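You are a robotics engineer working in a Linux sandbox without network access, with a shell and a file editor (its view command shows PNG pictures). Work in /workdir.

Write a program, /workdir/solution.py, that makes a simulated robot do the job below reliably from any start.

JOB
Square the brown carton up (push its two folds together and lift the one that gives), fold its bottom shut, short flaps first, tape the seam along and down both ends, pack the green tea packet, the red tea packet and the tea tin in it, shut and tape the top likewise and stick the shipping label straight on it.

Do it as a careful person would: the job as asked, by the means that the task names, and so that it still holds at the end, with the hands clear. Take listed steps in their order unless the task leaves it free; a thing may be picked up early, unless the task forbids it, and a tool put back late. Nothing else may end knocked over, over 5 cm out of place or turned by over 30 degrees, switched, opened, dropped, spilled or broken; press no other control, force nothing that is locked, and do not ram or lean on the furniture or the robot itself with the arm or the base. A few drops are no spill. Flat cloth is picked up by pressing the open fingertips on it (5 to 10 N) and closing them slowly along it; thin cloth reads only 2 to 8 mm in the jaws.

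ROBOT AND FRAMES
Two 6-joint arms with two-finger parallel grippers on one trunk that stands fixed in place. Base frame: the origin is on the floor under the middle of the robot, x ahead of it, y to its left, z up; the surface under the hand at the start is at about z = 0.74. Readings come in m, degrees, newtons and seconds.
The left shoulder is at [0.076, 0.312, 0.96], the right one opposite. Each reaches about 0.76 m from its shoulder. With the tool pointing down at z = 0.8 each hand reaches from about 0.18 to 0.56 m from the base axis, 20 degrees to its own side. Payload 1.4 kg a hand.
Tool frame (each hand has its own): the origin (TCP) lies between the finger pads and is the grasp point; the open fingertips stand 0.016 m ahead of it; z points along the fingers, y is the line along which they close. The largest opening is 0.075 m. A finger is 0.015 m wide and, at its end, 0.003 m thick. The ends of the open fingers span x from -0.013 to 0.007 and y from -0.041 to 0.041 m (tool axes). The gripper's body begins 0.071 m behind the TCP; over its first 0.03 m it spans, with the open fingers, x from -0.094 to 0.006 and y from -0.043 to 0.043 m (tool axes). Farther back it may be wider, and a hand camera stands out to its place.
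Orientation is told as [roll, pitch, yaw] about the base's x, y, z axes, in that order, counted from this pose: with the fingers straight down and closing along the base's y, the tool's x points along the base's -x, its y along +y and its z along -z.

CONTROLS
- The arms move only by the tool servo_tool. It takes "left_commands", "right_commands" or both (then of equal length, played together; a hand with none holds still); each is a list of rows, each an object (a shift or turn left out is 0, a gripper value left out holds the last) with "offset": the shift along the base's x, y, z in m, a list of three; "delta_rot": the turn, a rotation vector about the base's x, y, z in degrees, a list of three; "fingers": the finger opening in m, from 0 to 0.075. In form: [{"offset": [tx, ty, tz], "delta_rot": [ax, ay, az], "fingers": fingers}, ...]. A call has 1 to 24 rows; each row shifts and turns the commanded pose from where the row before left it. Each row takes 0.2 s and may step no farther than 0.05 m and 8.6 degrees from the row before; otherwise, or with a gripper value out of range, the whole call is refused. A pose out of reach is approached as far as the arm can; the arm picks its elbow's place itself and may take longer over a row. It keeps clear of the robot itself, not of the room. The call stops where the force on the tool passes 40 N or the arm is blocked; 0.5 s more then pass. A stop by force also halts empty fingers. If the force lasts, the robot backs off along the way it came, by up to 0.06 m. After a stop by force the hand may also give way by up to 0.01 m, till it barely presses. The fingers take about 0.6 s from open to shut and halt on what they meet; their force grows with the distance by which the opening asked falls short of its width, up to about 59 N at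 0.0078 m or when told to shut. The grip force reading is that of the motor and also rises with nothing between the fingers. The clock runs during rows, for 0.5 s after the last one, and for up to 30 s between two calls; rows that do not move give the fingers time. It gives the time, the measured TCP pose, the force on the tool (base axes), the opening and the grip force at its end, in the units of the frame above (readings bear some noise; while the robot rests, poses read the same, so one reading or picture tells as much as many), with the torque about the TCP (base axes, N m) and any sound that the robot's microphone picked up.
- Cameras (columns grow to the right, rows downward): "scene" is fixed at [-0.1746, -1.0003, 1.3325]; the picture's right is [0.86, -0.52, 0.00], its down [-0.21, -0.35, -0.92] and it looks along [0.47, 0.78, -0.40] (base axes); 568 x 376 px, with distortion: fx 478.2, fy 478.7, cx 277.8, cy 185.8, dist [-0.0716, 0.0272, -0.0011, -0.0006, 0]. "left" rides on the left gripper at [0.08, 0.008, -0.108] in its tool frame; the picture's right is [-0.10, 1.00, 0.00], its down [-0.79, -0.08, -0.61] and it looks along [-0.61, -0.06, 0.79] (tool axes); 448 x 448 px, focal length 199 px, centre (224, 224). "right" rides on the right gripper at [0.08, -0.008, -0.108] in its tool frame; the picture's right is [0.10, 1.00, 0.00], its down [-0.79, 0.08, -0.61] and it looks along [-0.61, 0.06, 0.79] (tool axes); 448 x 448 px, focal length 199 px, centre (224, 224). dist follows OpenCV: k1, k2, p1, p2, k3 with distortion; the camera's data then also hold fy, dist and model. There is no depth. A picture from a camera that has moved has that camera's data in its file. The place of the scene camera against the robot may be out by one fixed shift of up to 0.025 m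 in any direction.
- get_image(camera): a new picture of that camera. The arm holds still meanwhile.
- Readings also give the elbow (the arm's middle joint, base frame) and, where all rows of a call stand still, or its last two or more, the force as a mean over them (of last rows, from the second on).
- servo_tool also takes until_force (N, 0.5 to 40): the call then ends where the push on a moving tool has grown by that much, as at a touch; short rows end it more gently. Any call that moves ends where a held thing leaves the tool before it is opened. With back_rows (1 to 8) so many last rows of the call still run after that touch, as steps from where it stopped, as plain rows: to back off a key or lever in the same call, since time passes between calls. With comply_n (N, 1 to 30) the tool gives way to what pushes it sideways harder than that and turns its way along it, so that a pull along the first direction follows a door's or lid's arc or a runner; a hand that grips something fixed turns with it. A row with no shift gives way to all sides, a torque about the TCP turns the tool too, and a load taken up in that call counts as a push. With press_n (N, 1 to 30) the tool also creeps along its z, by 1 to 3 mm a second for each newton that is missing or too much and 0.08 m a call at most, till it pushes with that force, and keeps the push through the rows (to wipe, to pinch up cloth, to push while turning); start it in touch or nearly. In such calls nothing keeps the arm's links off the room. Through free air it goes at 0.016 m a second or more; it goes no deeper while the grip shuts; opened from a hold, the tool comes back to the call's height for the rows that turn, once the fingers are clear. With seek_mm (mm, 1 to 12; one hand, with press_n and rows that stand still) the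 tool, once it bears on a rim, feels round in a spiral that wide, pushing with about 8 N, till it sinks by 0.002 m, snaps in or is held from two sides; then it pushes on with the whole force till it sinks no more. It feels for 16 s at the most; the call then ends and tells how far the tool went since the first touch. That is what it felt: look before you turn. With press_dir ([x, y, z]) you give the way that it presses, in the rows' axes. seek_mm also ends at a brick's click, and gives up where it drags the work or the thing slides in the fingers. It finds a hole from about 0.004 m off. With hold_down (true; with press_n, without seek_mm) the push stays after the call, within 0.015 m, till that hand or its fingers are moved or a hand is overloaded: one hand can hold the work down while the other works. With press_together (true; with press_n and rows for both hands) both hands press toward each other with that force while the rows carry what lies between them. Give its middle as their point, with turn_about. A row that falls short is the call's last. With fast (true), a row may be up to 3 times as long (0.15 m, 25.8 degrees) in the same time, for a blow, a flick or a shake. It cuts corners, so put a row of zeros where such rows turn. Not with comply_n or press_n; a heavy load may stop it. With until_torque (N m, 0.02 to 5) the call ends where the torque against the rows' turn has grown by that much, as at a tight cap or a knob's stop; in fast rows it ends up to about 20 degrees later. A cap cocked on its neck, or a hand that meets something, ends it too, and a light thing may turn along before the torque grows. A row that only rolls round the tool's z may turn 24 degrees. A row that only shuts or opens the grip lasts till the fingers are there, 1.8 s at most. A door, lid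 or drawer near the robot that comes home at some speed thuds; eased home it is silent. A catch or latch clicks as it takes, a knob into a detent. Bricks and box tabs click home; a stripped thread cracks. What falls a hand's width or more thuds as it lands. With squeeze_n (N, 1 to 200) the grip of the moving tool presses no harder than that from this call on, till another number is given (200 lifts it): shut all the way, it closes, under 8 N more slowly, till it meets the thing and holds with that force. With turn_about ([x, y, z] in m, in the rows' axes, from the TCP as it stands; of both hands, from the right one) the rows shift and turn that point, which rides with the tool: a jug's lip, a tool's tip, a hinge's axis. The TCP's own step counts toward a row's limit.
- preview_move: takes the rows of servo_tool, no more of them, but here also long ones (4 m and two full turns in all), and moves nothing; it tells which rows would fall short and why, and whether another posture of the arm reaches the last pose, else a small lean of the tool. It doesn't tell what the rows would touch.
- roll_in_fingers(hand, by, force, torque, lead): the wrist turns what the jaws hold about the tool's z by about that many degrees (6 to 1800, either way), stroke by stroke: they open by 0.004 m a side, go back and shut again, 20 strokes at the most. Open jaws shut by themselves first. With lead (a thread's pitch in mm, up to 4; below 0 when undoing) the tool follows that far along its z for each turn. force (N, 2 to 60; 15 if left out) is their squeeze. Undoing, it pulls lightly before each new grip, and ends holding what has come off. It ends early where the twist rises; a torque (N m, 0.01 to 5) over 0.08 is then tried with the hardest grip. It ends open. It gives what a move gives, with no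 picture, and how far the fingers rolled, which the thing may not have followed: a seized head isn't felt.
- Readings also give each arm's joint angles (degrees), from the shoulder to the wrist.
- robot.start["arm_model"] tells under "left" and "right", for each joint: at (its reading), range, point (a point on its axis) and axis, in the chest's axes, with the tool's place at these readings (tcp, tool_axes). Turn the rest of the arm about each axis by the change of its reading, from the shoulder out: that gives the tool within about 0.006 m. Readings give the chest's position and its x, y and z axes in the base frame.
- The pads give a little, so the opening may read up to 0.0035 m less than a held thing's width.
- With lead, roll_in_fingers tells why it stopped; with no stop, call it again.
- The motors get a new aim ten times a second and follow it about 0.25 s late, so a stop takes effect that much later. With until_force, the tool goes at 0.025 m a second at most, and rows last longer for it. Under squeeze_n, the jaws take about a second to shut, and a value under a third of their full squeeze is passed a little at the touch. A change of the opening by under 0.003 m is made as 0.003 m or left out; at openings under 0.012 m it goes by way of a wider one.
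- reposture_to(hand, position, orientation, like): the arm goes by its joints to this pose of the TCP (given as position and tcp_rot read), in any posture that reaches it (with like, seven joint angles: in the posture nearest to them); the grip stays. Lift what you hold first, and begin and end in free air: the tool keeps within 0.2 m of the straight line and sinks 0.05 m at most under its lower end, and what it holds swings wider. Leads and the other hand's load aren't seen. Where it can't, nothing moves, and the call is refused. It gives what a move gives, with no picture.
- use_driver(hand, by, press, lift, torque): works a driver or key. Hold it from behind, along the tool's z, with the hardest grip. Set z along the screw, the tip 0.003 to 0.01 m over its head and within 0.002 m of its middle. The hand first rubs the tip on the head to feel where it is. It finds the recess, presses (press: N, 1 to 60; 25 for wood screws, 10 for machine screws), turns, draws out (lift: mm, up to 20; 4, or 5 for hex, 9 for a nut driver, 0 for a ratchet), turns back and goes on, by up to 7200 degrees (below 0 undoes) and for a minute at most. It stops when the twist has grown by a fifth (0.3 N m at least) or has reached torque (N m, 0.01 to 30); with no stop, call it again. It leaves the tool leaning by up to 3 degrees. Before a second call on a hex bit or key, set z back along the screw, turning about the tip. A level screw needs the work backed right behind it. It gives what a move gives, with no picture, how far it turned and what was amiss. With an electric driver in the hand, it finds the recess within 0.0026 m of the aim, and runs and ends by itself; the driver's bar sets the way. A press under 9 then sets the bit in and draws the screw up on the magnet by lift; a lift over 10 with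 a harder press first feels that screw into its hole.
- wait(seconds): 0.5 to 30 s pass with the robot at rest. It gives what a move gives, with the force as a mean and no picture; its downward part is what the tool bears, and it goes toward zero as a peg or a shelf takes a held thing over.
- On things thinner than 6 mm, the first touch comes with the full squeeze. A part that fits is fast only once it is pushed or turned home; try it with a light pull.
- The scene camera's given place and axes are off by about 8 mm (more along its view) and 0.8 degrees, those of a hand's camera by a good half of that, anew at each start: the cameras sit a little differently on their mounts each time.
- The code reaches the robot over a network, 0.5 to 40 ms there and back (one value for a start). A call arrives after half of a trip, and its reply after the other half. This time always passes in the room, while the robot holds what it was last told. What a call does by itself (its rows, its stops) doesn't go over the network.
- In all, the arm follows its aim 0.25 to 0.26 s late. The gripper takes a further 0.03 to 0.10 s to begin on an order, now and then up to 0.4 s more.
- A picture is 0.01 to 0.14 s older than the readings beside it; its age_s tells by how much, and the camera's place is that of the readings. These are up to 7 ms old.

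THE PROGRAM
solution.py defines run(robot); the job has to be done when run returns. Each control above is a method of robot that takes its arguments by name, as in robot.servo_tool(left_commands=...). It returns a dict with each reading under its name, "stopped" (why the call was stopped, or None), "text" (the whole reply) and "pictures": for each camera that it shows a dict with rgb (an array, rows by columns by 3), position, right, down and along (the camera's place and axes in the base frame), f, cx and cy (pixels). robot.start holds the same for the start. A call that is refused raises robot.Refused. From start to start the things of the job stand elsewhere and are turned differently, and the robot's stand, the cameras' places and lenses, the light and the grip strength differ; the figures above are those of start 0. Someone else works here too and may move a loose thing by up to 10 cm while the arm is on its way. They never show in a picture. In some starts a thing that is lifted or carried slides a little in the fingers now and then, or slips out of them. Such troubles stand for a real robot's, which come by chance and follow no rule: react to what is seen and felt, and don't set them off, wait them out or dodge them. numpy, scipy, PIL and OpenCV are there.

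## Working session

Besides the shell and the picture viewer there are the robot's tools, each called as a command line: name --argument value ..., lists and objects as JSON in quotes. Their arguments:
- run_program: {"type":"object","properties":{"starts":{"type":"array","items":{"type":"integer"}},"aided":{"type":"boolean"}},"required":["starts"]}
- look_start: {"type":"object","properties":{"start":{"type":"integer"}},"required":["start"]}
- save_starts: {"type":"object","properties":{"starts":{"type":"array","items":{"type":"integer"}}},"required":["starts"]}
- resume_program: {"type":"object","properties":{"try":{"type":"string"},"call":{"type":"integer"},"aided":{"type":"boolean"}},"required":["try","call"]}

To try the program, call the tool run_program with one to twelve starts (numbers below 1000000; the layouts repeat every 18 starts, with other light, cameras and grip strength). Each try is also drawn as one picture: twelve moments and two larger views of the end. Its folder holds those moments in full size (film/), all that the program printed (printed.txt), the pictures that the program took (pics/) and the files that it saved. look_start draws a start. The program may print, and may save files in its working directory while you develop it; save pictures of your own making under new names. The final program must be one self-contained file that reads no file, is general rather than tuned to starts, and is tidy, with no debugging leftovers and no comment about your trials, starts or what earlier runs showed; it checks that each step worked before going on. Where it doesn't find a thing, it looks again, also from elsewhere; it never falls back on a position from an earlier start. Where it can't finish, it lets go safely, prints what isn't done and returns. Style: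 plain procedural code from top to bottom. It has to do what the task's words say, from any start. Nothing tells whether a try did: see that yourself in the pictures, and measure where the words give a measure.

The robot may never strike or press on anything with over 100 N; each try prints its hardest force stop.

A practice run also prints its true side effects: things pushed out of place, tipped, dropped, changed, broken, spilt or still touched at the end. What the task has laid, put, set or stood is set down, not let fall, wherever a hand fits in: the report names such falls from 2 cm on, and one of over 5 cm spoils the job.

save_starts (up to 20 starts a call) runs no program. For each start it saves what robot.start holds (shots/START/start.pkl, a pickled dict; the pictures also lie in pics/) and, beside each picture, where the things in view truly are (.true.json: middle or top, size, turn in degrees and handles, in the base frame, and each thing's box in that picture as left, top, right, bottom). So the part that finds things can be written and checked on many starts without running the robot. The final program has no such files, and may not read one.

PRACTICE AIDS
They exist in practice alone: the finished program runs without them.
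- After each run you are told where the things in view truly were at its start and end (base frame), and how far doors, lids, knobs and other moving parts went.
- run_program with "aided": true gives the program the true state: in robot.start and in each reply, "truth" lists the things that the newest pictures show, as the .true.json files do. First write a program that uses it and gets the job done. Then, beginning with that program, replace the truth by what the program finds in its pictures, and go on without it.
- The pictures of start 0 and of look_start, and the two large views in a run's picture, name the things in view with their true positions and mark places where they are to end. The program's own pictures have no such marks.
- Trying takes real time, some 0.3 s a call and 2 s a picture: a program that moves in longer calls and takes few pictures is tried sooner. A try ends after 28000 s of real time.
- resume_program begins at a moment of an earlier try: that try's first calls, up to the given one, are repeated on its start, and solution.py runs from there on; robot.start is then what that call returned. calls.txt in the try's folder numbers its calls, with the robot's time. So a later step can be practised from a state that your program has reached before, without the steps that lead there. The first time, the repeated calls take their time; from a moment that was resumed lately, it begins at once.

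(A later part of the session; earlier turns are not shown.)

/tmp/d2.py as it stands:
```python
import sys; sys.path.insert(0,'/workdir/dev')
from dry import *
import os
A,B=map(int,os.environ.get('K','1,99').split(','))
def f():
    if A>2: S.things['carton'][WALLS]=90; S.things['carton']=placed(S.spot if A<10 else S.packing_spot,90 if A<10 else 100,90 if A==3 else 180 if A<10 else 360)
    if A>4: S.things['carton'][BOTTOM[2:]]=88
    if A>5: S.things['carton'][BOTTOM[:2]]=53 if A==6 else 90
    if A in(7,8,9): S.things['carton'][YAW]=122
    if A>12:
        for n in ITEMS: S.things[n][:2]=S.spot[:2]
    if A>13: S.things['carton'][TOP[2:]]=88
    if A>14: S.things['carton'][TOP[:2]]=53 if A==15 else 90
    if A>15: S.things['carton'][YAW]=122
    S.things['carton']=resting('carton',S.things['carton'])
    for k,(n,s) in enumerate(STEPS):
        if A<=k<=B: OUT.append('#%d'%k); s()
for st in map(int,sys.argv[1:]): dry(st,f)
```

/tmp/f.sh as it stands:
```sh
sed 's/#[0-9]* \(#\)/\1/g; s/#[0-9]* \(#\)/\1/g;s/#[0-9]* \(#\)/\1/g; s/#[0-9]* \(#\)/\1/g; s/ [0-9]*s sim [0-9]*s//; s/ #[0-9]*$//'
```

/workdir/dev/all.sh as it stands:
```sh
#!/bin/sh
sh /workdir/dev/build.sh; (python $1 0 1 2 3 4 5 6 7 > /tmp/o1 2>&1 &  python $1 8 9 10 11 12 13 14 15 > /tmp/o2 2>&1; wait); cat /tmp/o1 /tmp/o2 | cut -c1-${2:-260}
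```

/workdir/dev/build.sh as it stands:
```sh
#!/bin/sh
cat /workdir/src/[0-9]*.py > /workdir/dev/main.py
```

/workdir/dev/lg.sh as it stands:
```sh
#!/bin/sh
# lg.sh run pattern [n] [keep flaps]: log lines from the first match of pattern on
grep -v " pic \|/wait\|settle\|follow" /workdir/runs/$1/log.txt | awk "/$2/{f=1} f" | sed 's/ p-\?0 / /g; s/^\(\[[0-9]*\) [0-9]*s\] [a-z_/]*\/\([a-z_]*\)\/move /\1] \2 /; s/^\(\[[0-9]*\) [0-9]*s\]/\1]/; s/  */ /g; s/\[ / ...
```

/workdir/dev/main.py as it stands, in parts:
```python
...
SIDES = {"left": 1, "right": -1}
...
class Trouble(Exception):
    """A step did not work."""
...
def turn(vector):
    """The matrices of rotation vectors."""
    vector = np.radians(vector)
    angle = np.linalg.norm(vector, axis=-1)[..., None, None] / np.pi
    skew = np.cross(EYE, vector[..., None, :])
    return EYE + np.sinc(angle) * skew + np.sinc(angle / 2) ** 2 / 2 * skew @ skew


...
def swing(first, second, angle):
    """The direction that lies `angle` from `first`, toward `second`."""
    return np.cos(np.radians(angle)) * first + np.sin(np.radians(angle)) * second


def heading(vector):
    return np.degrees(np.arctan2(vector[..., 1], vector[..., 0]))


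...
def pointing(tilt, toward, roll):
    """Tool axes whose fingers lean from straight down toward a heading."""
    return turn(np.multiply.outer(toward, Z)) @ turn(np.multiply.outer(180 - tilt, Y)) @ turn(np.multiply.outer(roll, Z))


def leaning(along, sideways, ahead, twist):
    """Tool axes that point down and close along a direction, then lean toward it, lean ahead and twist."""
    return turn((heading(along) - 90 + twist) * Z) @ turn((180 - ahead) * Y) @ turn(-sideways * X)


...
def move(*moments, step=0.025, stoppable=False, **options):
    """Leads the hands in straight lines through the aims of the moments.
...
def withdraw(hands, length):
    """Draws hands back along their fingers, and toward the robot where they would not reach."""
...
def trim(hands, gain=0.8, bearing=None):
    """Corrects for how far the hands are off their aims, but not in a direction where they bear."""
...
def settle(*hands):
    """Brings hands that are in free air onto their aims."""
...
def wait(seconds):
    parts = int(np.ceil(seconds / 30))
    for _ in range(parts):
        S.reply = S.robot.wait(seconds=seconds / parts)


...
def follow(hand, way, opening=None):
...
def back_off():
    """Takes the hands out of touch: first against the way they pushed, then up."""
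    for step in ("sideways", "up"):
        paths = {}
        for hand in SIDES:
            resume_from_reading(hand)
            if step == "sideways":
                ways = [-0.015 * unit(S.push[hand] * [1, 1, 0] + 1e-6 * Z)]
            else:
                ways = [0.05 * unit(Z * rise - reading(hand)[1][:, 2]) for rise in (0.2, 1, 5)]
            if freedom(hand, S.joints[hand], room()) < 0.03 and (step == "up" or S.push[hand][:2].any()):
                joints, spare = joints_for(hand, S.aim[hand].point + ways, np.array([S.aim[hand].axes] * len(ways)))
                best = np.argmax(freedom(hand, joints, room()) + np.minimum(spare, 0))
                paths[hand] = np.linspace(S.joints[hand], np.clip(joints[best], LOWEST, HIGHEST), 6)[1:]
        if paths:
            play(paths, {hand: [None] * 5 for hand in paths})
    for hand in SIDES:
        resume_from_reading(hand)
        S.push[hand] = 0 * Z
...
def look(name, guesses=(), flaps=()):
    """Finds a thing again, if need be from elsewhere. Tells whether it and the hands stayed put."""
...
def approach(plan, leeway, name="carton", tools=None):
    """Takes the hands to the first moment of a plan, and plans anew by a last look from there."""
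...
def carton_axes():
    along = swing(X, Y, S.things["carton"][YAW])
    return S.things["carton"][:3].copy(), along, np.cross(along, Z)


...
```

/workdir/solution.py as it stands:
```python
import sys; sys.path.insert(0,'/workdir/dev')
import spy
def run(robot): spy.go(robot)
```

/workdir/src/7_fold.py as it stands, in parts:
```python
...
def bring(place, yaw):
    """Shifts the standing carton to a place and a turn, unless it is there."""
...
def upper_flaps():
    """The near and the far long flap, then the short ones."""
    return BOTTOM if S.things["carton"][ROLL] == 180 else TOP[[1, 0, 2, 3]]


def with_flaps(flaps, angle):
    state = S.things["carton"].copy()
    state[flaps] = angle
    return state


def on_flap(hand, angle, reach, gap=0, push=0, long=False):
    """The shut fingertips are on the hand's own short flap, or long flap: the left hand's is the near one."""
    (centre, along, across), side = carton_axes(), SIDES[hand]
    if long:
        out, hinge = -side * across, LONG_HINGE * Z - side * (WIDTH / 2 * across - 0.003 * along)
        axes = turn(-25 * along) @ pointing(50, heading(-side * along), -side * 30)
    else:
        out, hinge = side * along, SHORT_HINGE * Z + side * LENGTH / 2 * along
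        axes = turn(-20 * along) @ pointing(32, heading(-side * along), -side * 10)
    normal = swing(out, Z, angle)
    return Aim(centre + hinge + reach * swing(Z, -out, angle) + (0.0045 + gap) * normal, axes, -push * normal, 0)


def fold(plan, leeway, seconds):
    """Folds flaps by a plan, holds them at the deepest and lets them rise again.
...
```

```bash
cd /workdir; sh dev/lg.sh 057_start1 "step 5" 36 1 | sed 's/|[-0-9na ]*\]/]/'
```

```text
[199] ## === step 5 fold the long bottom flaps
[205] ## look carton True 0.45 (419 -202 865) r180 y91.9 w87.6 [0 0 88 88] TRUE (417 -197 866) r180 y92.8 w87.5 [-1 -1 81 79|1 0 nan -0] cpu1
[206] fold l e=[0 0 -1]/1 F=[0 0 2] r e=[-2 -4 2]/1 F=[3 0 1] g75 (417 -197 866) r180 y92.8 w87.5 [-1 -1 81 79]
[209] fold l e=[-1 0 2]/1 F=[0 0 3] r e=[0 2 -1]/1 F=[-4 -2 7] g75 (422 -197 867) r180 y92.8 w87.5 [-1 -2 98 98]
[210] fold l e=[1 1 2]/1 F=[1 -1 9] r e=[2 2 -1]/1 F=[-4 -1 4] g75 (423 -197 866) r180 y92.8 w87.4 [0 -3 98 98]
[211] fold l e=[0 1 2]/1 F=[-2 2 8] r e=[2 1 0]/1 F=[-4 -1 2] g75 (423 -197 866) r180 y92.8 w87.4 [6 -3 98 98]
[212] fold l e=[0 1 3]/0 F=[-3 3 9] r e=[2 1 -1]/0 F=[-3 -1 1] g75 (424 -197 866) r180 y92.8 w87.4 [13 -3 98 98]
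[213] fold l e=[1 0 3]/0 F=[-3 4 10] r e=[1 0 -1]/0 F=[4 2 5] g75 (425 -197 866) r180 y92.8 w87.4 [24 -3 98 98]
[214] fold l e=[1 -1 3]/0 F=[-1 3 8] r e=[-1 0 0]/0 F=[4 2 4] g75 (424 -197 866) r180 y92.8 w87.4 [35 -2 98 99]
[215] fold l e=[2 -1 2]/0 F=[-1 2 7] r e=[-2 0 0]/1 F=[-2 0 2] g75 (422 -197 866) r180 y92.8 w87.4 [47 -2 98 98]
[216] fold l e=[1 -1 2]/0 F=[-1 2 7] r e=[-3 1 0]/1 F=[2 0 6] g75 (422 -197 866) r180 y92.8 w87.4 [57 -3 98 98]
[217] fold l e=[1 -1 2]/0 F=[0 0 5] r e=[-3 0 -1]/1 F=[-1 0 5] g75 (422 -197 866) r180 y92.8 w87.4 [67 -3 98 98]
[218] fold l e=[3 0 1]/0 F=[0 0 5] r e=[-3 0 0]/1 F=[0 0 3] g75 (422 -197 866) r180 y92.8 w87.4 [68 -3 98 98]
[219] fold l e=[3 0 1]/0 F=[0 1 5] r e=[-2 0 0]/1 F=[-1 -1 3] g75 (422 -197 866) r180 y92.8 w87.4 [68 -3 98 98]
[221] fold l e=[2 0 -1]/0 F=[1 0 -3] r e=[5 -1 2]/1 F=[-4 -1 -4] g75 (423 -198 866) r180 y92.8 w87.6 [39 -1 88 83]
[225] ## look carton True 0.51 (425 -202 865) r180 y92.0 w87.7 [39 0 80 80] TRUE (423 -198 866) r180 y92.8 w87.6 [39 -1 88 83|1 2 nan -0] cpu1
[231] ## look carton True 0.56 (425 -203 865) r180 y92.1 w87.9 [39 0 80 80] TRUE (423 -198 866) r180 y92.8 w87.6 [39 -1 88 83|1 2 0 nan] cpu1
[232] fold l e=[-1 2 1]/1 F=[-1 -1 2] r e=[0 1 2]/1 F=[5 -1 3] (420 -198 866) r180 y92.7 w87.6 [39 2 88 83]
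[236] fold l e=[-4 -5 7]/2 F=[-10 6 10] r e=[9 -2 3]/2 F=[3 0 1] (431 -198 866) r180 y92.5 w87.4 [43 2 88 84]
[237] fold l e=[-5 -10 11]/3 F=[-12 5 14] r e=[9 -2 3]/2 F=[9 0 4] (435 -198 865) r180 y92.3 w87.5 [47 4 89 84]
[238] fold l e=[-2 -12 14]/4 F=[-9 4 18] r e=[7 -1 2]/2 F=[3 1 1] (437 -198 865) r180 y92.3 w87.5 [54 6 89 85]
[239] fold l e=[19 1 1]/4 F=[0 0 13] r e=[-9 1 0]/3 F=[4 -1 6] (419 -198 866) r180 y92.4 w87.4 [90 6 90 90]
[240] fold l e=[13 6 -8]/3 F=[3 -6 12] r e=[-8 3 -2]/3 F=[6 -2 5] (404 -197 866) r180 y91.7 w87.5 [90 6 90 90]
[241] fold l e=[7 13 -17]/4 F=[0 -1 10] r e=[-10 3 -4]/4 F=[5 -1 4] (390 -193 866) r180 y89.9 w87.5 [90 6 91 90]
[242] fold l e=[-3 3 -8]/2 F=[1 -1 -2] r e=[-1 1 2]/1 F=[-6 1 -3] (378 -193 866) r180 y93.0 w87.6 [45 1 88 84]
[246] ## look carton True 0.53 (380 -197 865) r180 y92.1 w87.6 [43 -1 88 88] TRUE (377 -193 866) r180 y93.0 w87.6 [45 1 88 84|1 -1 nan -0] cpu1
[246] ## PRINT Could not fold the long bottom flaps: a flap stands up again.
[250] ## look carton True 0.54 (380 -196 865) r180 y92.2 w87.8 [43 -1 88 88] TRUE (377 -193 866) r180 y93.0 w87.6 [45 1 88 84|1 -1 nan -0] cpu1
[254] ## look carton True 0.53 (379 -198 865) r180 y92.2 w87.9 [43 -1 88 88] TRUE (377 -193 866) r180 y93.0 w87.6 [45 1 88 84|1 -1 nan -0] cpu1
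[260] ## look carton True 0.50 (379 -197 865) r180 y92.5 w87.3 [43 -1 88 88] TRUE (377 -193 866) r180 y93.0 w87.6 [45 1 88 84|1 -1 0 -0] cpu1
[261] carry l e=[-3 9 -4]/2 F=[1 0 2] r e=[-7 2 -6]/3 F=[0 -1 2] (377 -193 866) r180 y93.0 w87.6 [45 1 88 84]
[265] carry l e=[-2 -5 4]/1 F=[-2 9 2] r e=[0 1 3]/1 F=[2 -8 -1] (381 -195 866) r180 y93.8 w87.7 [45 1 88 84]
[266] carry l e=[-3 -4 -2]/0 F=[-4 7 0] r e=[-1 2 2]/0 F=[-3 -4 0] (419 -194 868) r180 p1 y92.2 w87.6 [45 1 88 84]
[267] carry l e=[-1 -5 1]/1 F=[-3 6 2] r e=[2 1 2]/0 F=[-1 -4 3] (422 -194 866) r180 y92.5 w87.6 [45 1 88 84]
[268] carry l e=[0 -3 -1]/1 F=[1 -2 -2] r e=[0 -2 -2]/2 F=[-2 2 0] (422 -195 866) r180 y92.5 w87.6 [45 1 88 84]
[269] carry l e=[6 -4 5]/2 F=[1 -1 -3] r e=[8 -4 1]/2 F=[-3 3 0] (422 -194 866) r180 y92.5 w87.6 [45 1 88 84]
```

```bash
cd /workdir; sh dev/lg.sh 057_start1 "step 5" 86 1 | sed 's/|[-0-9na ]*\]/]/' | tail -50 | grep " fold "
```

```text
[241] fold l e=[7 13 -17]/4 F=[0 -1 10] r e=[-10 3 -4]/4 F=[5 -1 4] (390 -193 866) r180 y89.9 w87.5 [90 6 91 90]
[242] fold l e=[-3 3 -8]/2 F=[1 -1 -2] r e=[-1 1 2]/1 F=[-6 1 -3] (378 -193 866) r180 y93.0 w87.6 [45 1 88 84]
[246] ## PRINT Could not fold the long bottom flaps: a flap stands up again.
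[280] fold l e=[-2 4 3]/1 F=[0 0 2] r e=[1 2 0]/1 F=[4 -1 4] (419 -194 866) r180 y92.4 w87.6 [45 2 88 84]
[283] fold l e=[-1 -2 3]/1 F=[-6 2 9] r e=[5 -2 2]/1 F=[0 1 0] (426 -197 866) r180 y91.4 w87.4 [53 3 89 85]
[284] fold l e=[2 1 -5]/0 F=[-3 3 2] r e=[-1 -1 1]/1 F=[-3 0 0] (421 -196 866) r180 y91.2 w87.5 [80 4 89 89]
[285] fold l e=[0 3 -3]/1 F=[-1 0 6] r e=[-2 0 0]/1 F=[3 -2 5] (420 -196 866) r180 y91.2 w87.5 [89 4 90 90]
[286] fold l e=[0 -5 5]/2 F=[1 -2 6] r e=[-2 1 0]/0 F=[4 -2 4] (420 -196 866) r180 y91.2 w87.5 [90 4 90 90]
[287] fold l e=[8 1 2]/2 F=[-2 2 10] r e=[-1 0 -1]/1 F=[6 0 6] (414 -196 866) r180 y91.2 w87.5 [90 10 90 90]
[288] fold l e=[4 13 -14]/5 F=[0 -1 5] r e=[-11 1 -5]/4 F=[5 -1 3] (380 -189 866) r180 y87.7 w87.7 [88 2 92 90]
[289] fold l e=[4 12 -18]/4 F=[0 -2 5] r e=[-8 0 -3]/3 F=[5 0 5] (379 -189 866) r180 y87.6 w87.7 [90 7 95 90]
[290] fold l e=[-3 -3 1]/1 F=[1 0 -3] r e=[0 1 -1]/1 F=[-6 1 -2] (377 -190 866) r180 y88.0 w87.8 [52 1 89 86]
[294] ## PRINT Could not fold the long bottom flaps: a flap stands up again.
[328] fold l e=[-1 2 4]/1 F=[0 1 2] r e=[1 2 2]/1 F=[6 -1 4] (420 -194 866) r180 y92.0 w87.9 [51 3 89 86]
[332] fold l e=[7 8 -7]/2 F=[-4 3 2] r e=[-1 -2 0]/1 F=[3 0 3] (417 -196 866) r180 y91.0 w87.6 [72 3 89 88]
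[333] fold l e=[0 4 -3]/1 F=[0 0 4] r e=[0 -1 0]/0 F=[3 0 4] (417 -196 866) r180 y91.0 w87.6 [78 3 89 88]
[334] fold l e=[-3 -1 0]/1 F=[0 0 5] r e=[0 0 0]/0 F=[-3 1 0] (417 -196 866) r180 y91.0 w87.6 [85 3 90 89]
[335] fold l e=[-2 -6 5]/2 F=[0 -1 6] r e=[0 -1 0]/0 F=[1 0 2] (417 -196 866) r180 y91.0 w87.6 [90 3 90 90]
[336] fold l e=[7 -1 3]/2 F=[1 -2 10] r e=[2 1 0]/0 F=[6 -3 4] (412 -196 866) r180 y91.1 w87.6 [90 8 90 90]
[337] fold l e=[4 15 -14]/4 F=[1 0 3] r e=[-8 3 -5]/4 F=[3 -1 1] (371 -188 866) r180 y90.0 w88.0 [82 1 91 89]
[338] fold l e=[3 13 -20]/4 F=[-3 4 4] r e=[-10 1 -5]/4 F=[5 -1 4] (368 -186 866) r180 y90.0 w88.5 [85 5 96 89]
[339] fold l e=[-2 -2 1]/1 F=[1 0 -2] r e=[1 0 2]/0 F=[-6 1 -2] (366 -186 866) r180 y90.0 w88.7 [52 1 88 86]
[343] ## PRINT Could not fold the long bottom flaps: a flap stands up again.
```

```bash
cd /workdir; python - <<'E'
s=open('src/7_fold.py').read()
i=s.index('def on_flap(')
s=s[:i]+'''def fold(plan, leeway, bearing=None):
    """Folds flaps by a plan, holds them at the deepest and lets them rise again.

    Gives False, with the hands clear, where a flap did not follow."""
    _, beside, *moments = approach(plan, leeway)
    deepest = np.argmax([moment["carton"][upper_flaps()].sum() for moment in moments])
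    move(beside)
    settle(*SIDES)
    for k, moment in enumerate(moments[:deepest + 1] + [moments[deepest]] * 2):
        move(moment, step=0.012)
        if max(map(lag, SIDES)) > 0.022:
            S.bias = {hand: 0.3 * bias for hand, bias in S.bias.items()}
            move(*moments[min(k, deepest)::-1], beside, step=0.012)
            withdraw(SIDES, 0.05)
            return False
        trim(SIDES, 0.6, bearing)
    wait(15)
    S.bias = {hand: 0.5 * bias for hand, bias in S.bias.items()}
    move(*moments[deepest + 1:], step=0.012)
    return True


def check_flaps(folded, flaps, expected, least):
    look("carton", [with_flaps(flaps, expected * folded)], flaps)
    if not folded or S.things["carton"][flaps].min() < least:
        raise Trouble("a flap stands up again")


def on_short_flaps(angle, reach, gap=0, push=0):
    """Each hand's shut fingertips are on one of the upper short flaps."""
    centre, along, _ = carton_axes()
    moment = dict(carton=with_flaps(upper_flaps()[2:], angle))
    for hand, side in SIDES.items():
        out, normal = side * along, swing(side * along, Z, angle)
        point = centre + SHORT_HINGE * Z + LENGTH / 2 * out + reach * swing(Z, -out, angle) + (0.0045 + gap) * normal
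        moment[hand] = Aim(point, turn(-20 * along) @ pointing(32, heading(-out), -side * 10), -push * normal, 0)
    return moment


def fold_short_flaps():
    """Folds the short flaps on into the carton, so that they spring back to nearly level."""
    def plan():
        stages = ([(0, 0.075, 0.05), (0, 0.058, 0.015)] + [(angle, 0.056, 0, min(1 + angle / 12, 4.5)) for angle in range(0, 129, 16)]
                  + [(110, 0.05, 0, 2), (90, 0.05), (70, 0.05), (60, 0.05, 0.02), (0, 0.11, 0.02)])
        return [on_short_flaps(*stage) for stage in stages]

    if S.attempt:
        bring(S.spot, 90)
    check_flaps(fold(plan, dict.fromkeys(SIDES, [15 * X, 6 * Y, 30 * Z])), upper_flaps()[2:], 80, 65)


def spanning(rise):
    """Each finger of the open right hand is on a short flap."""
    centre, along, across = carton_axes()
    return Aim(centre + 0.022 * across + (SHORT_HINGE + rise) * Z, leaning(along, 0, 18, 0), -3 * Z * (rise < 0), OPEN)


def on_edge(hand, angle, rise=0, overlap=0.016):
    """The side of the shut fingers bears down on a long flap's edge, so that the carton keeps its stand."""
    (centre, along, across), side = carton_axes(), SIDES[hand]
    edge = centre + LONG_HINGE * Z + side * (0.078 * along - (WIDTH + CARD) / 2 * across) + FLAP * swing(Z, side * across, angle)
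    force = np.interp(angle, [0, 15, 35], [1, 2, 0]) * side * across - np.interp(angle, [25, 66], [9, 5.5]) * Z
    axes = pointing(76 + 4 * side, heading(across) - 40 * side, 0)
    return Aim(edge + rise * Z + axes @ [-0.008, 0, overlap], axes, force * (rise == 0), 0)


def fold_long_flaps():
    """Folds the near long flap while the right hand keeps the short ones down, which would block it; then the far one."""
    def moment(near, far, short, left, right):
        return dict(left=left, right=right, carton=with_flaps(upper_flaps(), [near, far, short, short]))

    def angles(first):
        return np.linspace(first, 91, int(91 - first) // 10 + 2)

    def plan():
        near, far = S.things["carton"][upper_flaps()[:2]]
        above, down = (spanning(0.12), spanning(-0.005)) if far < 15 else (on_edge("right", far, 0.04),) * 2
        shut = on_edge("left", 91, 0, -0.012)
        return ([moment(near, far, 80, on_edge("left", near, 0.04), above),
                 moment(near, far, 80, on_edge("left", near, 0.012), spanning(0.035) if far < 15 else above),
                 moment(near, far, 90, on_edge("left", near, 0.003), down)]
                + [moment(angle, far, 90, on_edge("left", angle), down) for angle in angles(near)]
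                + [moment(91, far, 90, shut, right) for right in (down, above, on_edge("right", far, 0.04), on_edge("right", far, 0.005))]
                + [moment(91, angle, 90, shut, on_edge("right", angle)) for angle in angles(far)]
                + [moment(angle, angle, 88, on_edge("left", angle, rise), on_edge("right", angle, rise))
                   for angle, rise in ((70, 0.001), (53, 0.003), (53, 0.05))])

    if S.attempt:
        look("carton", flaps=upper_flaps()[:2])
        bring(S.spot, 90)
    check_flaps(fold(plan, dict.fromkeys(SIDES, [12 * X, 3 * Y]), Z), upper_flaps()[:2], 53, 45)
    S.things["carton"][upper_flaps()[2:]] = 88


'''
open('src/7_fold.py','w').write(s)
E
K=5,5 sh dev/all.sh /tmp/d2.py 320 | sh /tmp/f.sh;K=14,14 sh dev/all.sh /tmp/d2.py 320 | sh /tmp/f.sh
```

```text
0 spot [420. -96.]
1 spot [ 420. -197.]
2 spot [420. -93.]
3 spot [ 420. -186.]
4 spot [ 480. -297.] #5 fold:c7{9r:carton4(b6)}
5 spot [ 420. -103.]
6 spot [ 420. -246.]
7 spot [ 370. -141.]
8 spot [ 420. -103.]
9 spot [ 425. -229.]
10 spot [ 412. -166.]
11 spot [ 424. -148.]
12 spot [ 420. -195.]
13 spot [ 382. -191.]
14 spot [ 439. -161.]
15 spot [ 420. -143.]
0 spot [420. -96.]
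1 spot [ 420. -197.]
2 spot [420. -93.]
3 spot [ 420. -186.]
4 spot [ 480. -297.]
5 spot [ 420. -103.]
6 spot [ 420. -246.]
7 spot [ 370. -141.]
8 spot [ 420. -103.]
9 spot [ 425. -229.]
10 spot [ 412. -166.]
11 spot [ 424. -148.]
12 spot [ 420. -195.]
13 spot [ 382. -191.]
14 spot [ 439. -161.]
15 spot [ 420. -143.]
```

```bash
cd /workdir; python - <<'E'
s=open('src/7_fold.py').read()
s=s.replace('''        trim(SIDES, 0.6, bearing)
    wait(15)''','''        for hand in SIDES:
            trim([hand], 0.6, bearing if moment[hand].force.any() else None)
    wait(15)''')
s=s.replace('''on_edge("left", angle, rise), on_edge("right", angle, rise))''','''on_edge("left", angle, rise, -0.012), on_edge("right", angle, rise))''')
open('src/7_fold.py','w').write(s)
E
sh dev/build.sh
```

```text
(no output)
```

resume_program --try "054_start1" --call 199 --aided true

```text
start 1: the program ran to its end; ended at 1328 s after 755 calls; force stops 0; side effects: order gun is still touched; picture: runs/058_start1/film.png
truly, at the start (base frame, m): brown carton middle [0.429, -0.195, 0.742], turned -76.0 degrees; tea packet middle [0.346, 0.146, 0.768], turned -90.0 degrees; brown carton inside top [0.386, -0.206, 0.818], turned -76.0 degrees; tea packet middle [0.346, -0.016, 0.768], turned -90.0 degrees; tea tin middle [0.346, 0.065, 0.768], turned -90.0 degrees; shipping label middle [0.516, 0.065, 0.823], turned -90.0 degrees; parts board middle [0.446, 0.065, 0.744], turned -90.0 degrees; brown carton left bottom flap middle [0.339, -0.187, 0.748], turned to 0.0 degrees (shut 90.0, open 0.0); brown carton front bottom flap middle [0.343, -0.217, 0.742], turned to 0.1 degrees (shut 90.0, open 0.0); label feeder middle [0.542, 0.065, 0.785], turned -90.0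 degrees; brown carton left wall middle [0.421, -0.166, 0.748], turned to 2.0 degrees (shut 90.0, open 0.0); tea towel middle [0.429, 0.296, 0.768], its own corners [[0.437, 0.395, 0.749], [0.537, 0.352, 0.745], [0.493, 0.296, 0.775], [0.313, 0.304, 0.745]], 17% lying open; washing tub middle [0.446, 0.315, 0.77], turned -90.0 degrees; brown carton back bottom flap middle [0.38, -0.362, 0.751], turned to 0.0 degrees (shut 90.0, open 0.0); brown carton left top flap middle [0.504, -0.145, 0.748], turned to 0.0 degrees (shut 90.0, open 0.0); brown carton front top flap middle [0.515, -0.173, 0.742], turned to 0.1 degrees (shut 90.0, open 0.0)
truly, at the end (base frame, m): red tape gun middle [0.42, -0.599, 0.873], turned 9.0 degrees; brown carton right top flap middle [0.444, -0.243, 0.839], turned to 90.1 degrees (shut 90.0, open 0.0); parts board middle [0.438, -0.597, 0.744], turned -91.0 degrees; brown carton back top flap middle [0.379, -0.205, 0.843], turned to 90.4 degrees (shut 90.0, open 0.0); brown carton right wall middle [0.465, -0.275, 0.792], turned to 87.5 degrees (shut 90.0, open 0.0); brown carton back wall middle [0.346, -0.225, 0.792], turned to 92.5 degrees (shut 90.0, open 0.0); brown carton front top flap middle [0.442, -0.16, 0.843], turned to 90.3 degrees (shut 90.0, open 0.0); leaflet middle [0.712, -0.256, 0.873], turned -90.0 degrees; parts board middle [0.446, 0.065, 0.744], turned -90.0 degrees
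truly, parts that move: brown carton left bottom flap turns from 90 (shut) to 0 (open) degrees: 0 at the start, 0 to 101.4 on the way, 89.7 at the end; brown carton front bottom flap turns from 90 (shut) to 0 (open) degrees: 0.1 at the start, -1 to 90.6 on the way, 90 at the end; brown carton left wall turns from 90 (shut) to 0 (open) degrees: 2 at the start, 2 to 88.1 on the way, 87.5 at the end; brown carton back bottom flap turns from 90 (shut) to 0 (open) degrees: 0 at the start, -2.5 to 90.3 on the way, 90.1 at the end; brown carton left top flap turns from 90 (shut) to 0 (open) degrees: 0 at the start, -1.7 to 131 on the way, 90.1 at the end; brown carton front top flap turns from 90 (shut) to 0 (open) degrees: 0.1 at the start, -7.2 to 90.3 on the way, 90.3 at the end; brown carton right bottom flap turns from 90 (shut) to 0 (open) degrees: 79.1 at the start, 79.1 to 102.3 on the way, 89.7 at the end; brown carton right wall turns from 90 (shut) to 0 (open) degrees: 87.5 at the start, 87.4 to 88.1 on the way, 87.5 at the end
Could not make the bottom hold: the tape does not hold the flaps.
Could not fold the short top flaps: a flap stands up again.
Could not put the tape gun down: the gun board does not stay where it is.
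Could not put the tape gun down: the gun board does not stay where it is.
Could not put the tape gun down: the gun board does not stay where it is.
```

View /workdir/runs/058_start1/film.png

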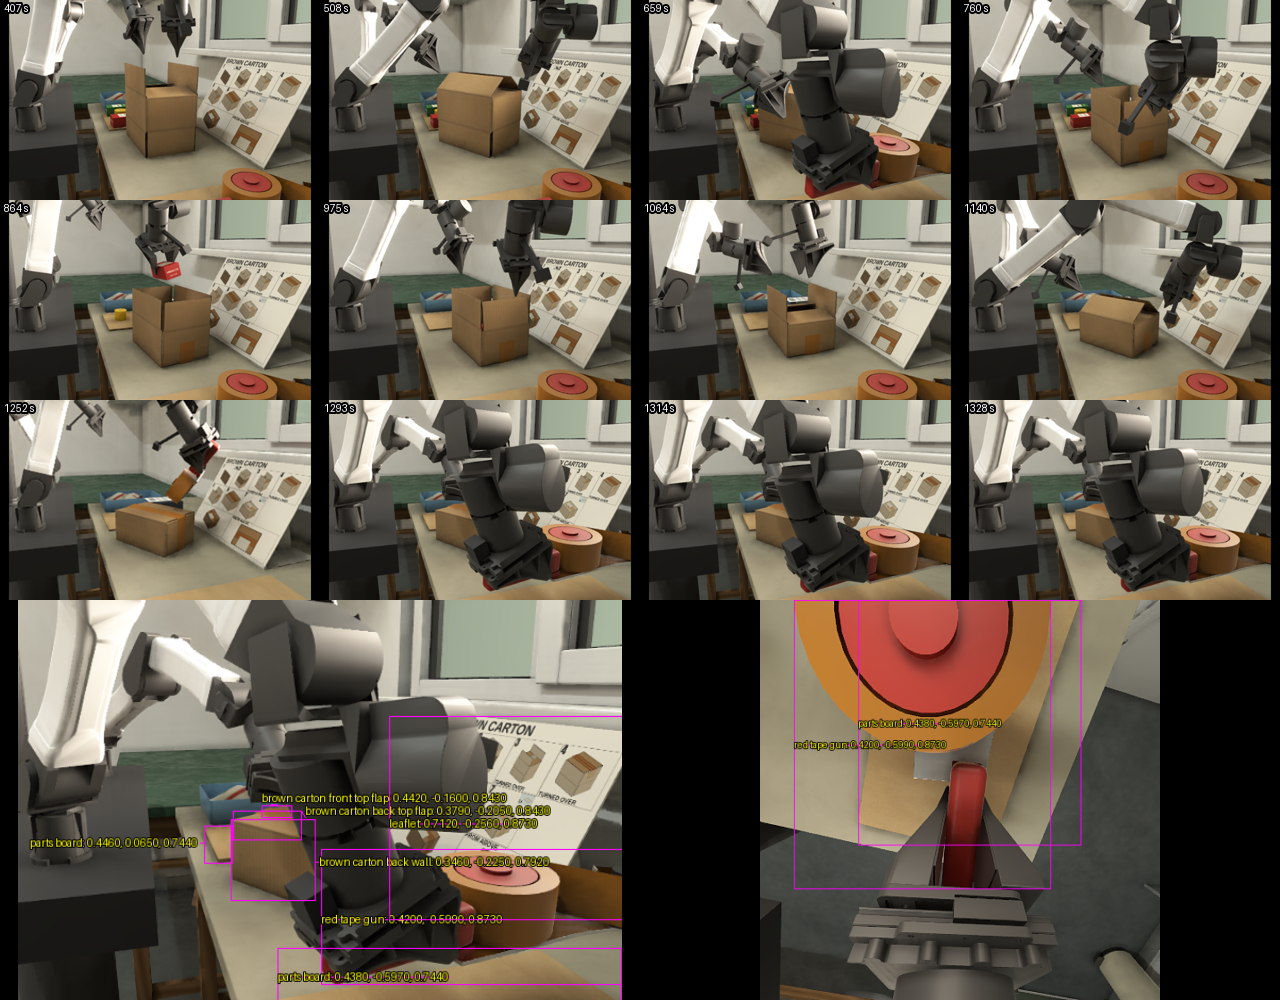

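```bash
cd /workdir; sed 's/ cpu[0-9]*//; s/ p-\?0 / /g' runs/058_start1/notes.txt | cut -c1-175 | grep -v "look carton True" | head -70
```

```text
[199 410s] resumed /workdir/runs/054_start1/state_409.9_199_5.pkl
[199 410s] === step 5 fold the long bottom flaps
[245 482s] === step 6 tape the bottom
[272 508s]   look tape gun False 0.78 (579 -642 777) r0 y4.8 TRUE ?
[275 513s]   look tape gun True 0.73 (573 -653 778) r0 y-0.8 TRUE (436 -594 777) y-1.0 t0 h[ 342. -610.  777.]
[280 517s]   look tape gun True 0.69 (573 -654 778) r0 y-1.0 TRUE (436 -594 777) y-1.0 t0 h[ 342. -610.  777.]
[297 535s]   look tape gun True 0.67 (581 -618 778) r0 y15.3 TRUE (434 -600 777) y15.0 t0 h[ 348. -641.  777.]
[303 547s]   look tape gun True 0.66 (581 -618 778) r0 y15.0 TRUE (434 -600 777) y15.0 t0 h[ 348. -641.  777.]
[318 574s]   grip tape gun [183.  28.  73.] (513 -367 959) r83 p62 y-63.2 TRUE (508 -342 1110) y-63.0 t87 h[ 481. -294. 1187.]
[328 586s]   HEARD rip
[330 589s]   HEARD rip
[331 590s]   HEARD rip
[335 594s]   HEARD rip
[336 596s]   HEARD rip
[337 597s]   HEARD rip
[345 609s]   HEARD rip
[346 610s]   HEARD rip
[347 612s]   HEARD rip
[348 613s]   HEARD rip
[351 616s]   HEARD rip
[353 618s]   HEARD rip
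[357 623s]   HEARD snap
[363 635s] === step 7 put the tape gun down
[369 647s]   look gun board False 0.74 (430 -602 739) r0 y-2.1 TRUE ?
[373 656s]   look gun board True 0.63 (432 -599 738) r0 y-1.9 TRUE ?
[378 659s]   look gun board True 0.59 (432 -598 738) r0 y-1.9 TRUE ?
[378 659s]   grip tape gun [177.  21.  82.] (568 -615 845) r4 p5 y16.3 TRUE (420 -602 861) y12.0 t4 h[ 333. -639.  866.]
[390 670s]   look tape gun True 0.53 (572 -631 776) r0 y9.8 TRUE (426 -603 777) y10.0 t0 h[ 337. -636.  777.]
[391 672s] === step 8 make the bottom hold
[395 673s]   look carton False 0.52 (424 -202 865) r180 y124.5 w87.5 [-45 -45 90 90|0 0 0 0] TRUE ?
[398 678s] PRINT Could not make the bottom hold: the tape does not hold the flaps.
[403 683s] === step 9 turn the carton upright
[470 759s] === step 10 pack the green tea packet
[478 762s]   look green tea packet False 0.70 (351 146 747) r0 y-0.5 TRUE (346 146 768) y-90.0 t0
[482 771s]   look green tea packet False 0.68 (351 145 747) r0 y0.5 TRUE (346 146 768) y-90.0 t0
[485 775s]   look green tea packet True 0.69 (352 145 747) r0 y-1.5 TRUE (346 146 768) y-90.0 t0
[491 784s]   look green tea packet True 0.74 (352 144 747) r0 y-0.9 TRUE (346 146 768) y-90.0 t0
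[507 805s]   grip green tea packet [24. -1. 18.] (408 -297 954) r4 y-82.6 TRUE (406 -291 975) y-172.0 t5
[526 824s]   look green tea packet False 0.27 (420 -312 749) r0 y-90.2 TRUE (414 -300 767) y-171.0 t0
[529 827s]   look green tea packet True 0.41 (420 -308 750) r0 y-80.5 TRUE (414 -300 767) y-171.0 t0
[530 829s] === step 11 pack the red tea packet
[538 832s]   look red tea packet False 0.67 (348 -11 747) r0 y2.2 TRUE (344 -10 768) y-86.0 t0
[541 836s]   look red tea packet True 0.74 (348 -11 748) r0 y2.9 TRUE (344 -10 768) y-86.0 t0
[546 842s]   look red tea packet True 0.74 (348 -11 746) r0 y3.4 TRUE (344 -10 768) y-86.0 t0
[562 864s]   grip red tea packet [27.  2. 17.] (446 -204 952) r346 p5 y95.5 TRUE (440 -198 975) y7.0 t15
[583 885s]   look red tea packet False 0.32 (454 -193 749) r0 y98.9 TRUE (455 -200 767) y7.0 t0
[586 888s]   look red tea packet True 0.65 (456 -204 749) r0 y96.2 TRUE (455 -200 767) y7.0 t0
[587 890s] === step 12 pack the tea tin
[595 893s]   look tea tin False 0.48 (350 60 748) r0 y0.0 TRUE (346 65 768) y-90.0 t0
[598 897s]   look tea tin True 0.60 (350 62 747) r0 y0.0 TRUE (346 65 768) y-90.0 t0
[604 906s]   look tea tin True 0.69 (351 63 747) r0 y0.0 TRUE (346 65 768) y-90.0 t0
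[614 919s]   adapt 9.5
[620 929s]   grip tea tin [ 9.  0. 36.] (387 -185 947) r-4 p10 y92.4 TRUE (385 -186 975) y6.0 t4
[641 950s]   look tea tin True 0.65 (394 -197 749) r0 y95.6 TRUE (394 -193 768) y5.0 t0
[642 952s] === step 13 fold the short top flaps
[661 975s] PRINT Could not fold the short top flaps: a flap stands up again.
[712 1048s] === step 14 fold the long top flaps
[757 1119s] === step 15 tape the top
[783 1142s]   look tape gun True 0.76 (573 -630 777) r0 y10.4 TRUE (426 -603 777) y10.0 t0 h[ 337. -636.  777.]
[789 1154s]   look tape gun True 0.67 (571 -632 777) r0 y9.6 TRUE (426 -603 777) y10.0 t0 h[ 337. -636.  777.]
[807 1184s]   grip tape gun [186.  33.  67.] (498 -369 883) r79 p63 y-67.6 TRUE (498 -346 1034) y-64.0 t86 h[ 472. -296. 1110.]
[819 1198s]   HEARD rip
[821 1201s]   HEARD rip
[825 1205s]   HEARD rip
[826 1206s]   HEARD rip
[827 1208s]   HEARD rip
[835 1219s]   HEARD rip
[836 1221s]   HEARD rip
[837 1222s]   HEARD rip
[838 1224s]   HEARD rip
```

```bash
cd /workdir; stat -c '%y %n' runs/058_start1/{solution.py,look_205.pkl,notes.txt,film.png} runs/057_start1/{solution.py,look_205.pkl,notes.txt} runs/054_start1/{solution.py,look_48.pkl,notes.txt} 2>/dev/null | cut -c12-19,36-; ls runs/058_start1/pics | wc -l; sed 's/ cpu[0-9]*//; s/ p-\?0 / /g' runs/058_start1/notes.txt | cut -c1-175 | awk '/step 16/{f=1} f' | head -12;  sed 's/ cpu[0-9]*//; s/ p-\?0 / /g' runs/058_start1/notes.txt | grep "look carton" | sed 's/look carton//' | cut -c1-150
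```

```text
19:05:31 runs/058_start1/solution.py
19:06:06 runs/058_start1/look_205.pkl
19:37:42 runs/058_start1/notes.txt
00:00:00 runs/058_start1/film.png
18:55:43 runs/057_start1/solution.py
18:56:03 runs/057_start1/look_205.pkl
19:00:03 runs/057_start1/notes.txt
17:50:16 runs/054_start1/solution.py
17:53:29 runs/054_start1/look_48.pkl
18:12:42 runs/054_start1/notes.txt
434
[854 1246s] === step 16 put the tape gun down
[855 1252s]   HEARD snap
[861 1259s]   look gun board False 0.77 (435 -602 739) r0 y-1.7 TRUE ?
[865 1269s]   look gun board True 0.69 (436 -598 738) r0 y-1.6 TRUE ?
[870 1272s]   look gun board False 0.70 (435 -598 738) r0 y-1.6 TRUE ?
[873 1274s]   look gun board True 0.73 (435 -597 738) r0 y-1.6 TRUE ?
[878 1277s]   look gun board False 0.68 (436 -598 738) r0 y-1.5 TRUE ?
[881 1280s]   look gun board True 0.51 (434 -599 738) r0 y-1.4 TRUE ?
[886 1282s]   look gun board False 0.55 (432 -603 739) r0 y-1.8 TRUE ?
[889 1285s]   look gun board True 0.69 (435 -598 738) r0 y-1.5 TRUE ?
[889 1285s] PRINT Could not put the tape gun down: the gun board does not stay where it is.
[894 1287s]   look gun board False 0.68 (433 -601 739) r0 y-2.0 TRUE ?
[205 426s]    True 0.46 (419 -202 865) r180 y92.0 w87.7 [0 0 88 88|0 0 0 0] TRUE (417 -197 866) r180 y92.8 w87.5 [-1 -1 81 79|1 0 nan -0]
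[244 479s]    True 0.51 (419 -200 865) r180 y94.4 w87.9 [51 52 88 88|0 0 0 0] TRUE (418 -195 866) r180 y95.2 w87.4 [53 53 89 89|0 0 nan -0]
[249 483s]    True 0.49 (419 -199 865) r180 y94.3 w87.4 [51 52 88 88|0 0 0 0] TRUE (418 -195 866) r180 y95.2 w87.4 [53 53 89 89|0 0 nan -0]
[255 492s]    True 0.46 (419 -199 865) r180 y94.3 w87.1 [51 52 88 88|0 0 0 0] TRUE (418 -195 866) r180 y95.2 w87.4 [53 53 89 89|nan nan 0 -0]
[268 506s]    True 0.50 (422 -200 865) r180 y122.6 w87.6 [51 52 88 88|0 0 0 0] TRUE (421 -195 866) r180 y123.3 w87.5 [53 53 89 89|0 nan 0 -0]
[318 574s]    True 0.51 (422 -200 865) r180 y122.7 w87.9 [51 52 88 88|0 0 0 0] TRUE (421 -195 866) r180 y123.3 w87.5 [53 53 89 89|0 nan nan -0]
[395 673s]    False 0.52 (424 -202 865) r180 y124.5 w87.5 [-45 -45 90 90|0 0 0 0] TRUE ?
[398 678s]    True 0.48 (425 -199 865) r180 y124.7 w88.0 [13 71 90 90|0 0 0 0] TRUE (423 -197 866) r180 y125.2 w87.5 [90 90 90 90|0 nan nan -0]
[402 680s]    True 0.47 (425 -200 865) r180 y124.6 w88.0 [93 94 90 90|0 0 0 0] TRUE (423 -197 866) r180 y125.2 w87.5 [90 90 90 90|0 nan nan -0]
[407 684s]    True 0.45 (425 -199 865) r180 y124.7 w87.8 [90 90 90 90|0 0 0 0] TRUE (423 -197 866) r180 y125.2 w87.5 [90 90 90 90|0 nan nan -0]
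[414 701s]    True 0.37 (425 -198 865) r180 y125.2 w88.2 [90 90 90 90|0 0 0 0] TRUE (423 -197 866) r180 y125.2 w87.5 [90 90 90 90|0 nan 0 -0]
[427 716s]    True 0.48 (407 -245 818) r270 y103.1 w87.4 [90 90 90 90|0 0 0 0] TRUE (407 -244 818) r270 y103.9 w87.5 [90 90 90 90|0 nan 0 -0]
[433 722s]    True 0.49 (406 -247 818) r270 y103.2 w86.9 [90 90 90 90|0 0 0 0] TRUE (407 -244 818) r270 y103.9 w87.5 [90 90 90 90|0 0 0 -0]
[446 737s]    True 0.53 (392 -253 792) r0 y101.9 w86.8 [90 90 90 90|0 0 0 0] TRUE (393 -248 792) r-0 y102.9 w87.5 [nan nan 90 90|0 0 0 -0]
[450 740s]    True 0.52 (392 -253 792) r0 y102.0 w86.8 [90 90 90 90|0 0 0 0] TRUE (393 -248 792) r-0 y102.9 w87.5 [nan nan 90 90|0 0 0 -0]
[456 744s]    True 0.50 (393 -251 792) r0 y101.7 w88.1 [90 90 90 90|0 0 0 0] TRUE (393 -248 792) r-0 y102.9 w87.5 [nan 90 90 90|0 0 0 -0]
[469 757s]    True 0.50 (430 -247 792) r0 y97.4 w87.3 [90 90 90 90|0 0 0 0] TRUE (430 -244 792) r0 y98.1 w87.5 [nan 90 nan 90|0 0 0 -0]
[474 760s]    True 0.48 (429 -248 792) r0 y97.0 w87.4 [90 90 90 90|0 0 0 0] TRUE (430 -244 792) r0 y98.1 w87.5 [nan 90 nan 90|0 0 0 -0]
[507 805s]    True 0.54 (429 -251 792) r0 y97.3 w87.1 [90 90 90 90|0 0 0 0] TRUE (430 -244 792) r-0 y98.1 w87.5 [90 90 nan 90|0 0 0 -0]
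[534 830s]    True 0.56 (432 -256 792) r0 y96.1 w87.6 [90 90 90 90|0 0 0 0] TRUE (432 -253 792) r-0 y96.7 w87.5 [nan 90 90 90|-1 0 0 -1]
[562 864s]    True 0.55 (431 -258 792) r0 y96.1 w87.5 [90 90 90 90|0 0 0 0] TRUE (432 -253 792) r-0 y96.7 w87.5 [90 90 90 nan|-1 0 0 -1]
[591 891s]    True 0.52 (433 -256 792) r0 y95.6 w87.3 [90 90 90 90|0 0 0 0] TRUE (433 -252 792) r-0 y96.1 w87.5 [90 90 90 nan|-2 0 -2 -1]
[620 929s]    True 0.50 (433 -255 792) r0 y95.5 w87.6 [90 90 90 90|0 0 0 0] TRUE (433 -252 792) r0 y96.1 w87.5 [nan 90 90 nan|-2 0 -2 -1]
[648 964s]    True 0.50 (432 -256 792) r0 y96.7 w87.7 [90 90 90 90|0 0 0 0] TRUE (432 -254 792) r0 y97.4 w87.5 [nan 90 nan nan|-1 -0 -1 -1]
[661 975s]    True 0.48 (431 -250 792) r0 y96.5 w87.7 [90 90 90 90|0 0 1 8] TRUE (432 -248 792) r0 y97.3 w87.5 [nan 90 nan nan|-1 -0 1 8]
[665 978s]    True 0.47 (431 -250 792) r0 y96.3 w88.1 [90 90 90 90|0 0 1 8] TRUE (432 -248 792) r0 y97.3 w87.5 [nan 90 nan nan|-1 -0 1 8]
[671 986s]    True 0.51 (431 -251 792) r0 y96.5 w87.9 [90 90 90 90|0 0 1 8] TRUE (432 -248 792) r-0 y97.3 w87.5 [nan 90 90 nan|-1 -0 1 8]
[684 999s]    True 0.47 (423 -192 792) r0 y91.7 w87.6 [90 90 90 90|0 0 1 8] TRUE (423 -191 792) r0 y92.1 w87.5 [nan 90 nan 90|-1 -0 1 8]
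[690 1011s]    True 0.54 (423 -194 792) r0 y91.5 w87.5 [90 90 90 90|0 0 1 8] TRUE (423 -191 792) r0 y92.1 w87.5 [nan 90 nan nan|-1 -0 1 8]
[711 1046s]    True 0.55 (424 -194 792) r0 y91.4 w87.5 [90 90 90 90|0 0 81 80] TRUE (423 -191 792) r0 y92.1 w87.5 [nan 90 nan nan|-1 -0 79 80]
[718 1064s]    True 0.55 (425 -194 792) r0 y91.4 w87.5 [90 90 90 90|0 0 81 80] TRUE (423 -191 792) r-0 y92.1 w87.5 [90 90 90 nan|-1 -0 79 80]
[756 1116s]    True 0.54 (418 -190 792) r0 y93.0 w87.3 [90 90 90 90|53 52 88 88] TRUE (417 -186 792) r0 y94.2 w87.5 [nan 90 nan nan|53 53 89 89]
[761 1120s]    True 0.56 (418 -190 792) r0 y93.4 w87.4 [90 90 90 90|53 52 88 88] TRUE (417 -186 792) r0 y94.2 w87.5 [nan 90 nan nan|53 53 89 89]
[767 1127s]    True 0.53 (418 -189 792) r0 y93.5 w88.0 [90 90 90 90|53 52 88 88] TRUE (417 -186 792) r0 y94.2 w87.5 [nan 90 nan nan|53 53 89 89]
[779 1140s]    True 0.54 (423 -197 792) r0 y122.1 w86.9 [90 90 90 90|53 52 88 88] TRUE (423 -194 792) r0 y123.1 w87.5 [nan 90 nan nan|53 53 89 89]
[807 1184s]    True 0.58 (423 -197 792) r0 y122.1 w87.0 [90 90 90 90|53 52 88 88] TRUE (423 -194 792) r0 y123.1 w87.5 [nan 90 nan nan|53 53 89 89]
```

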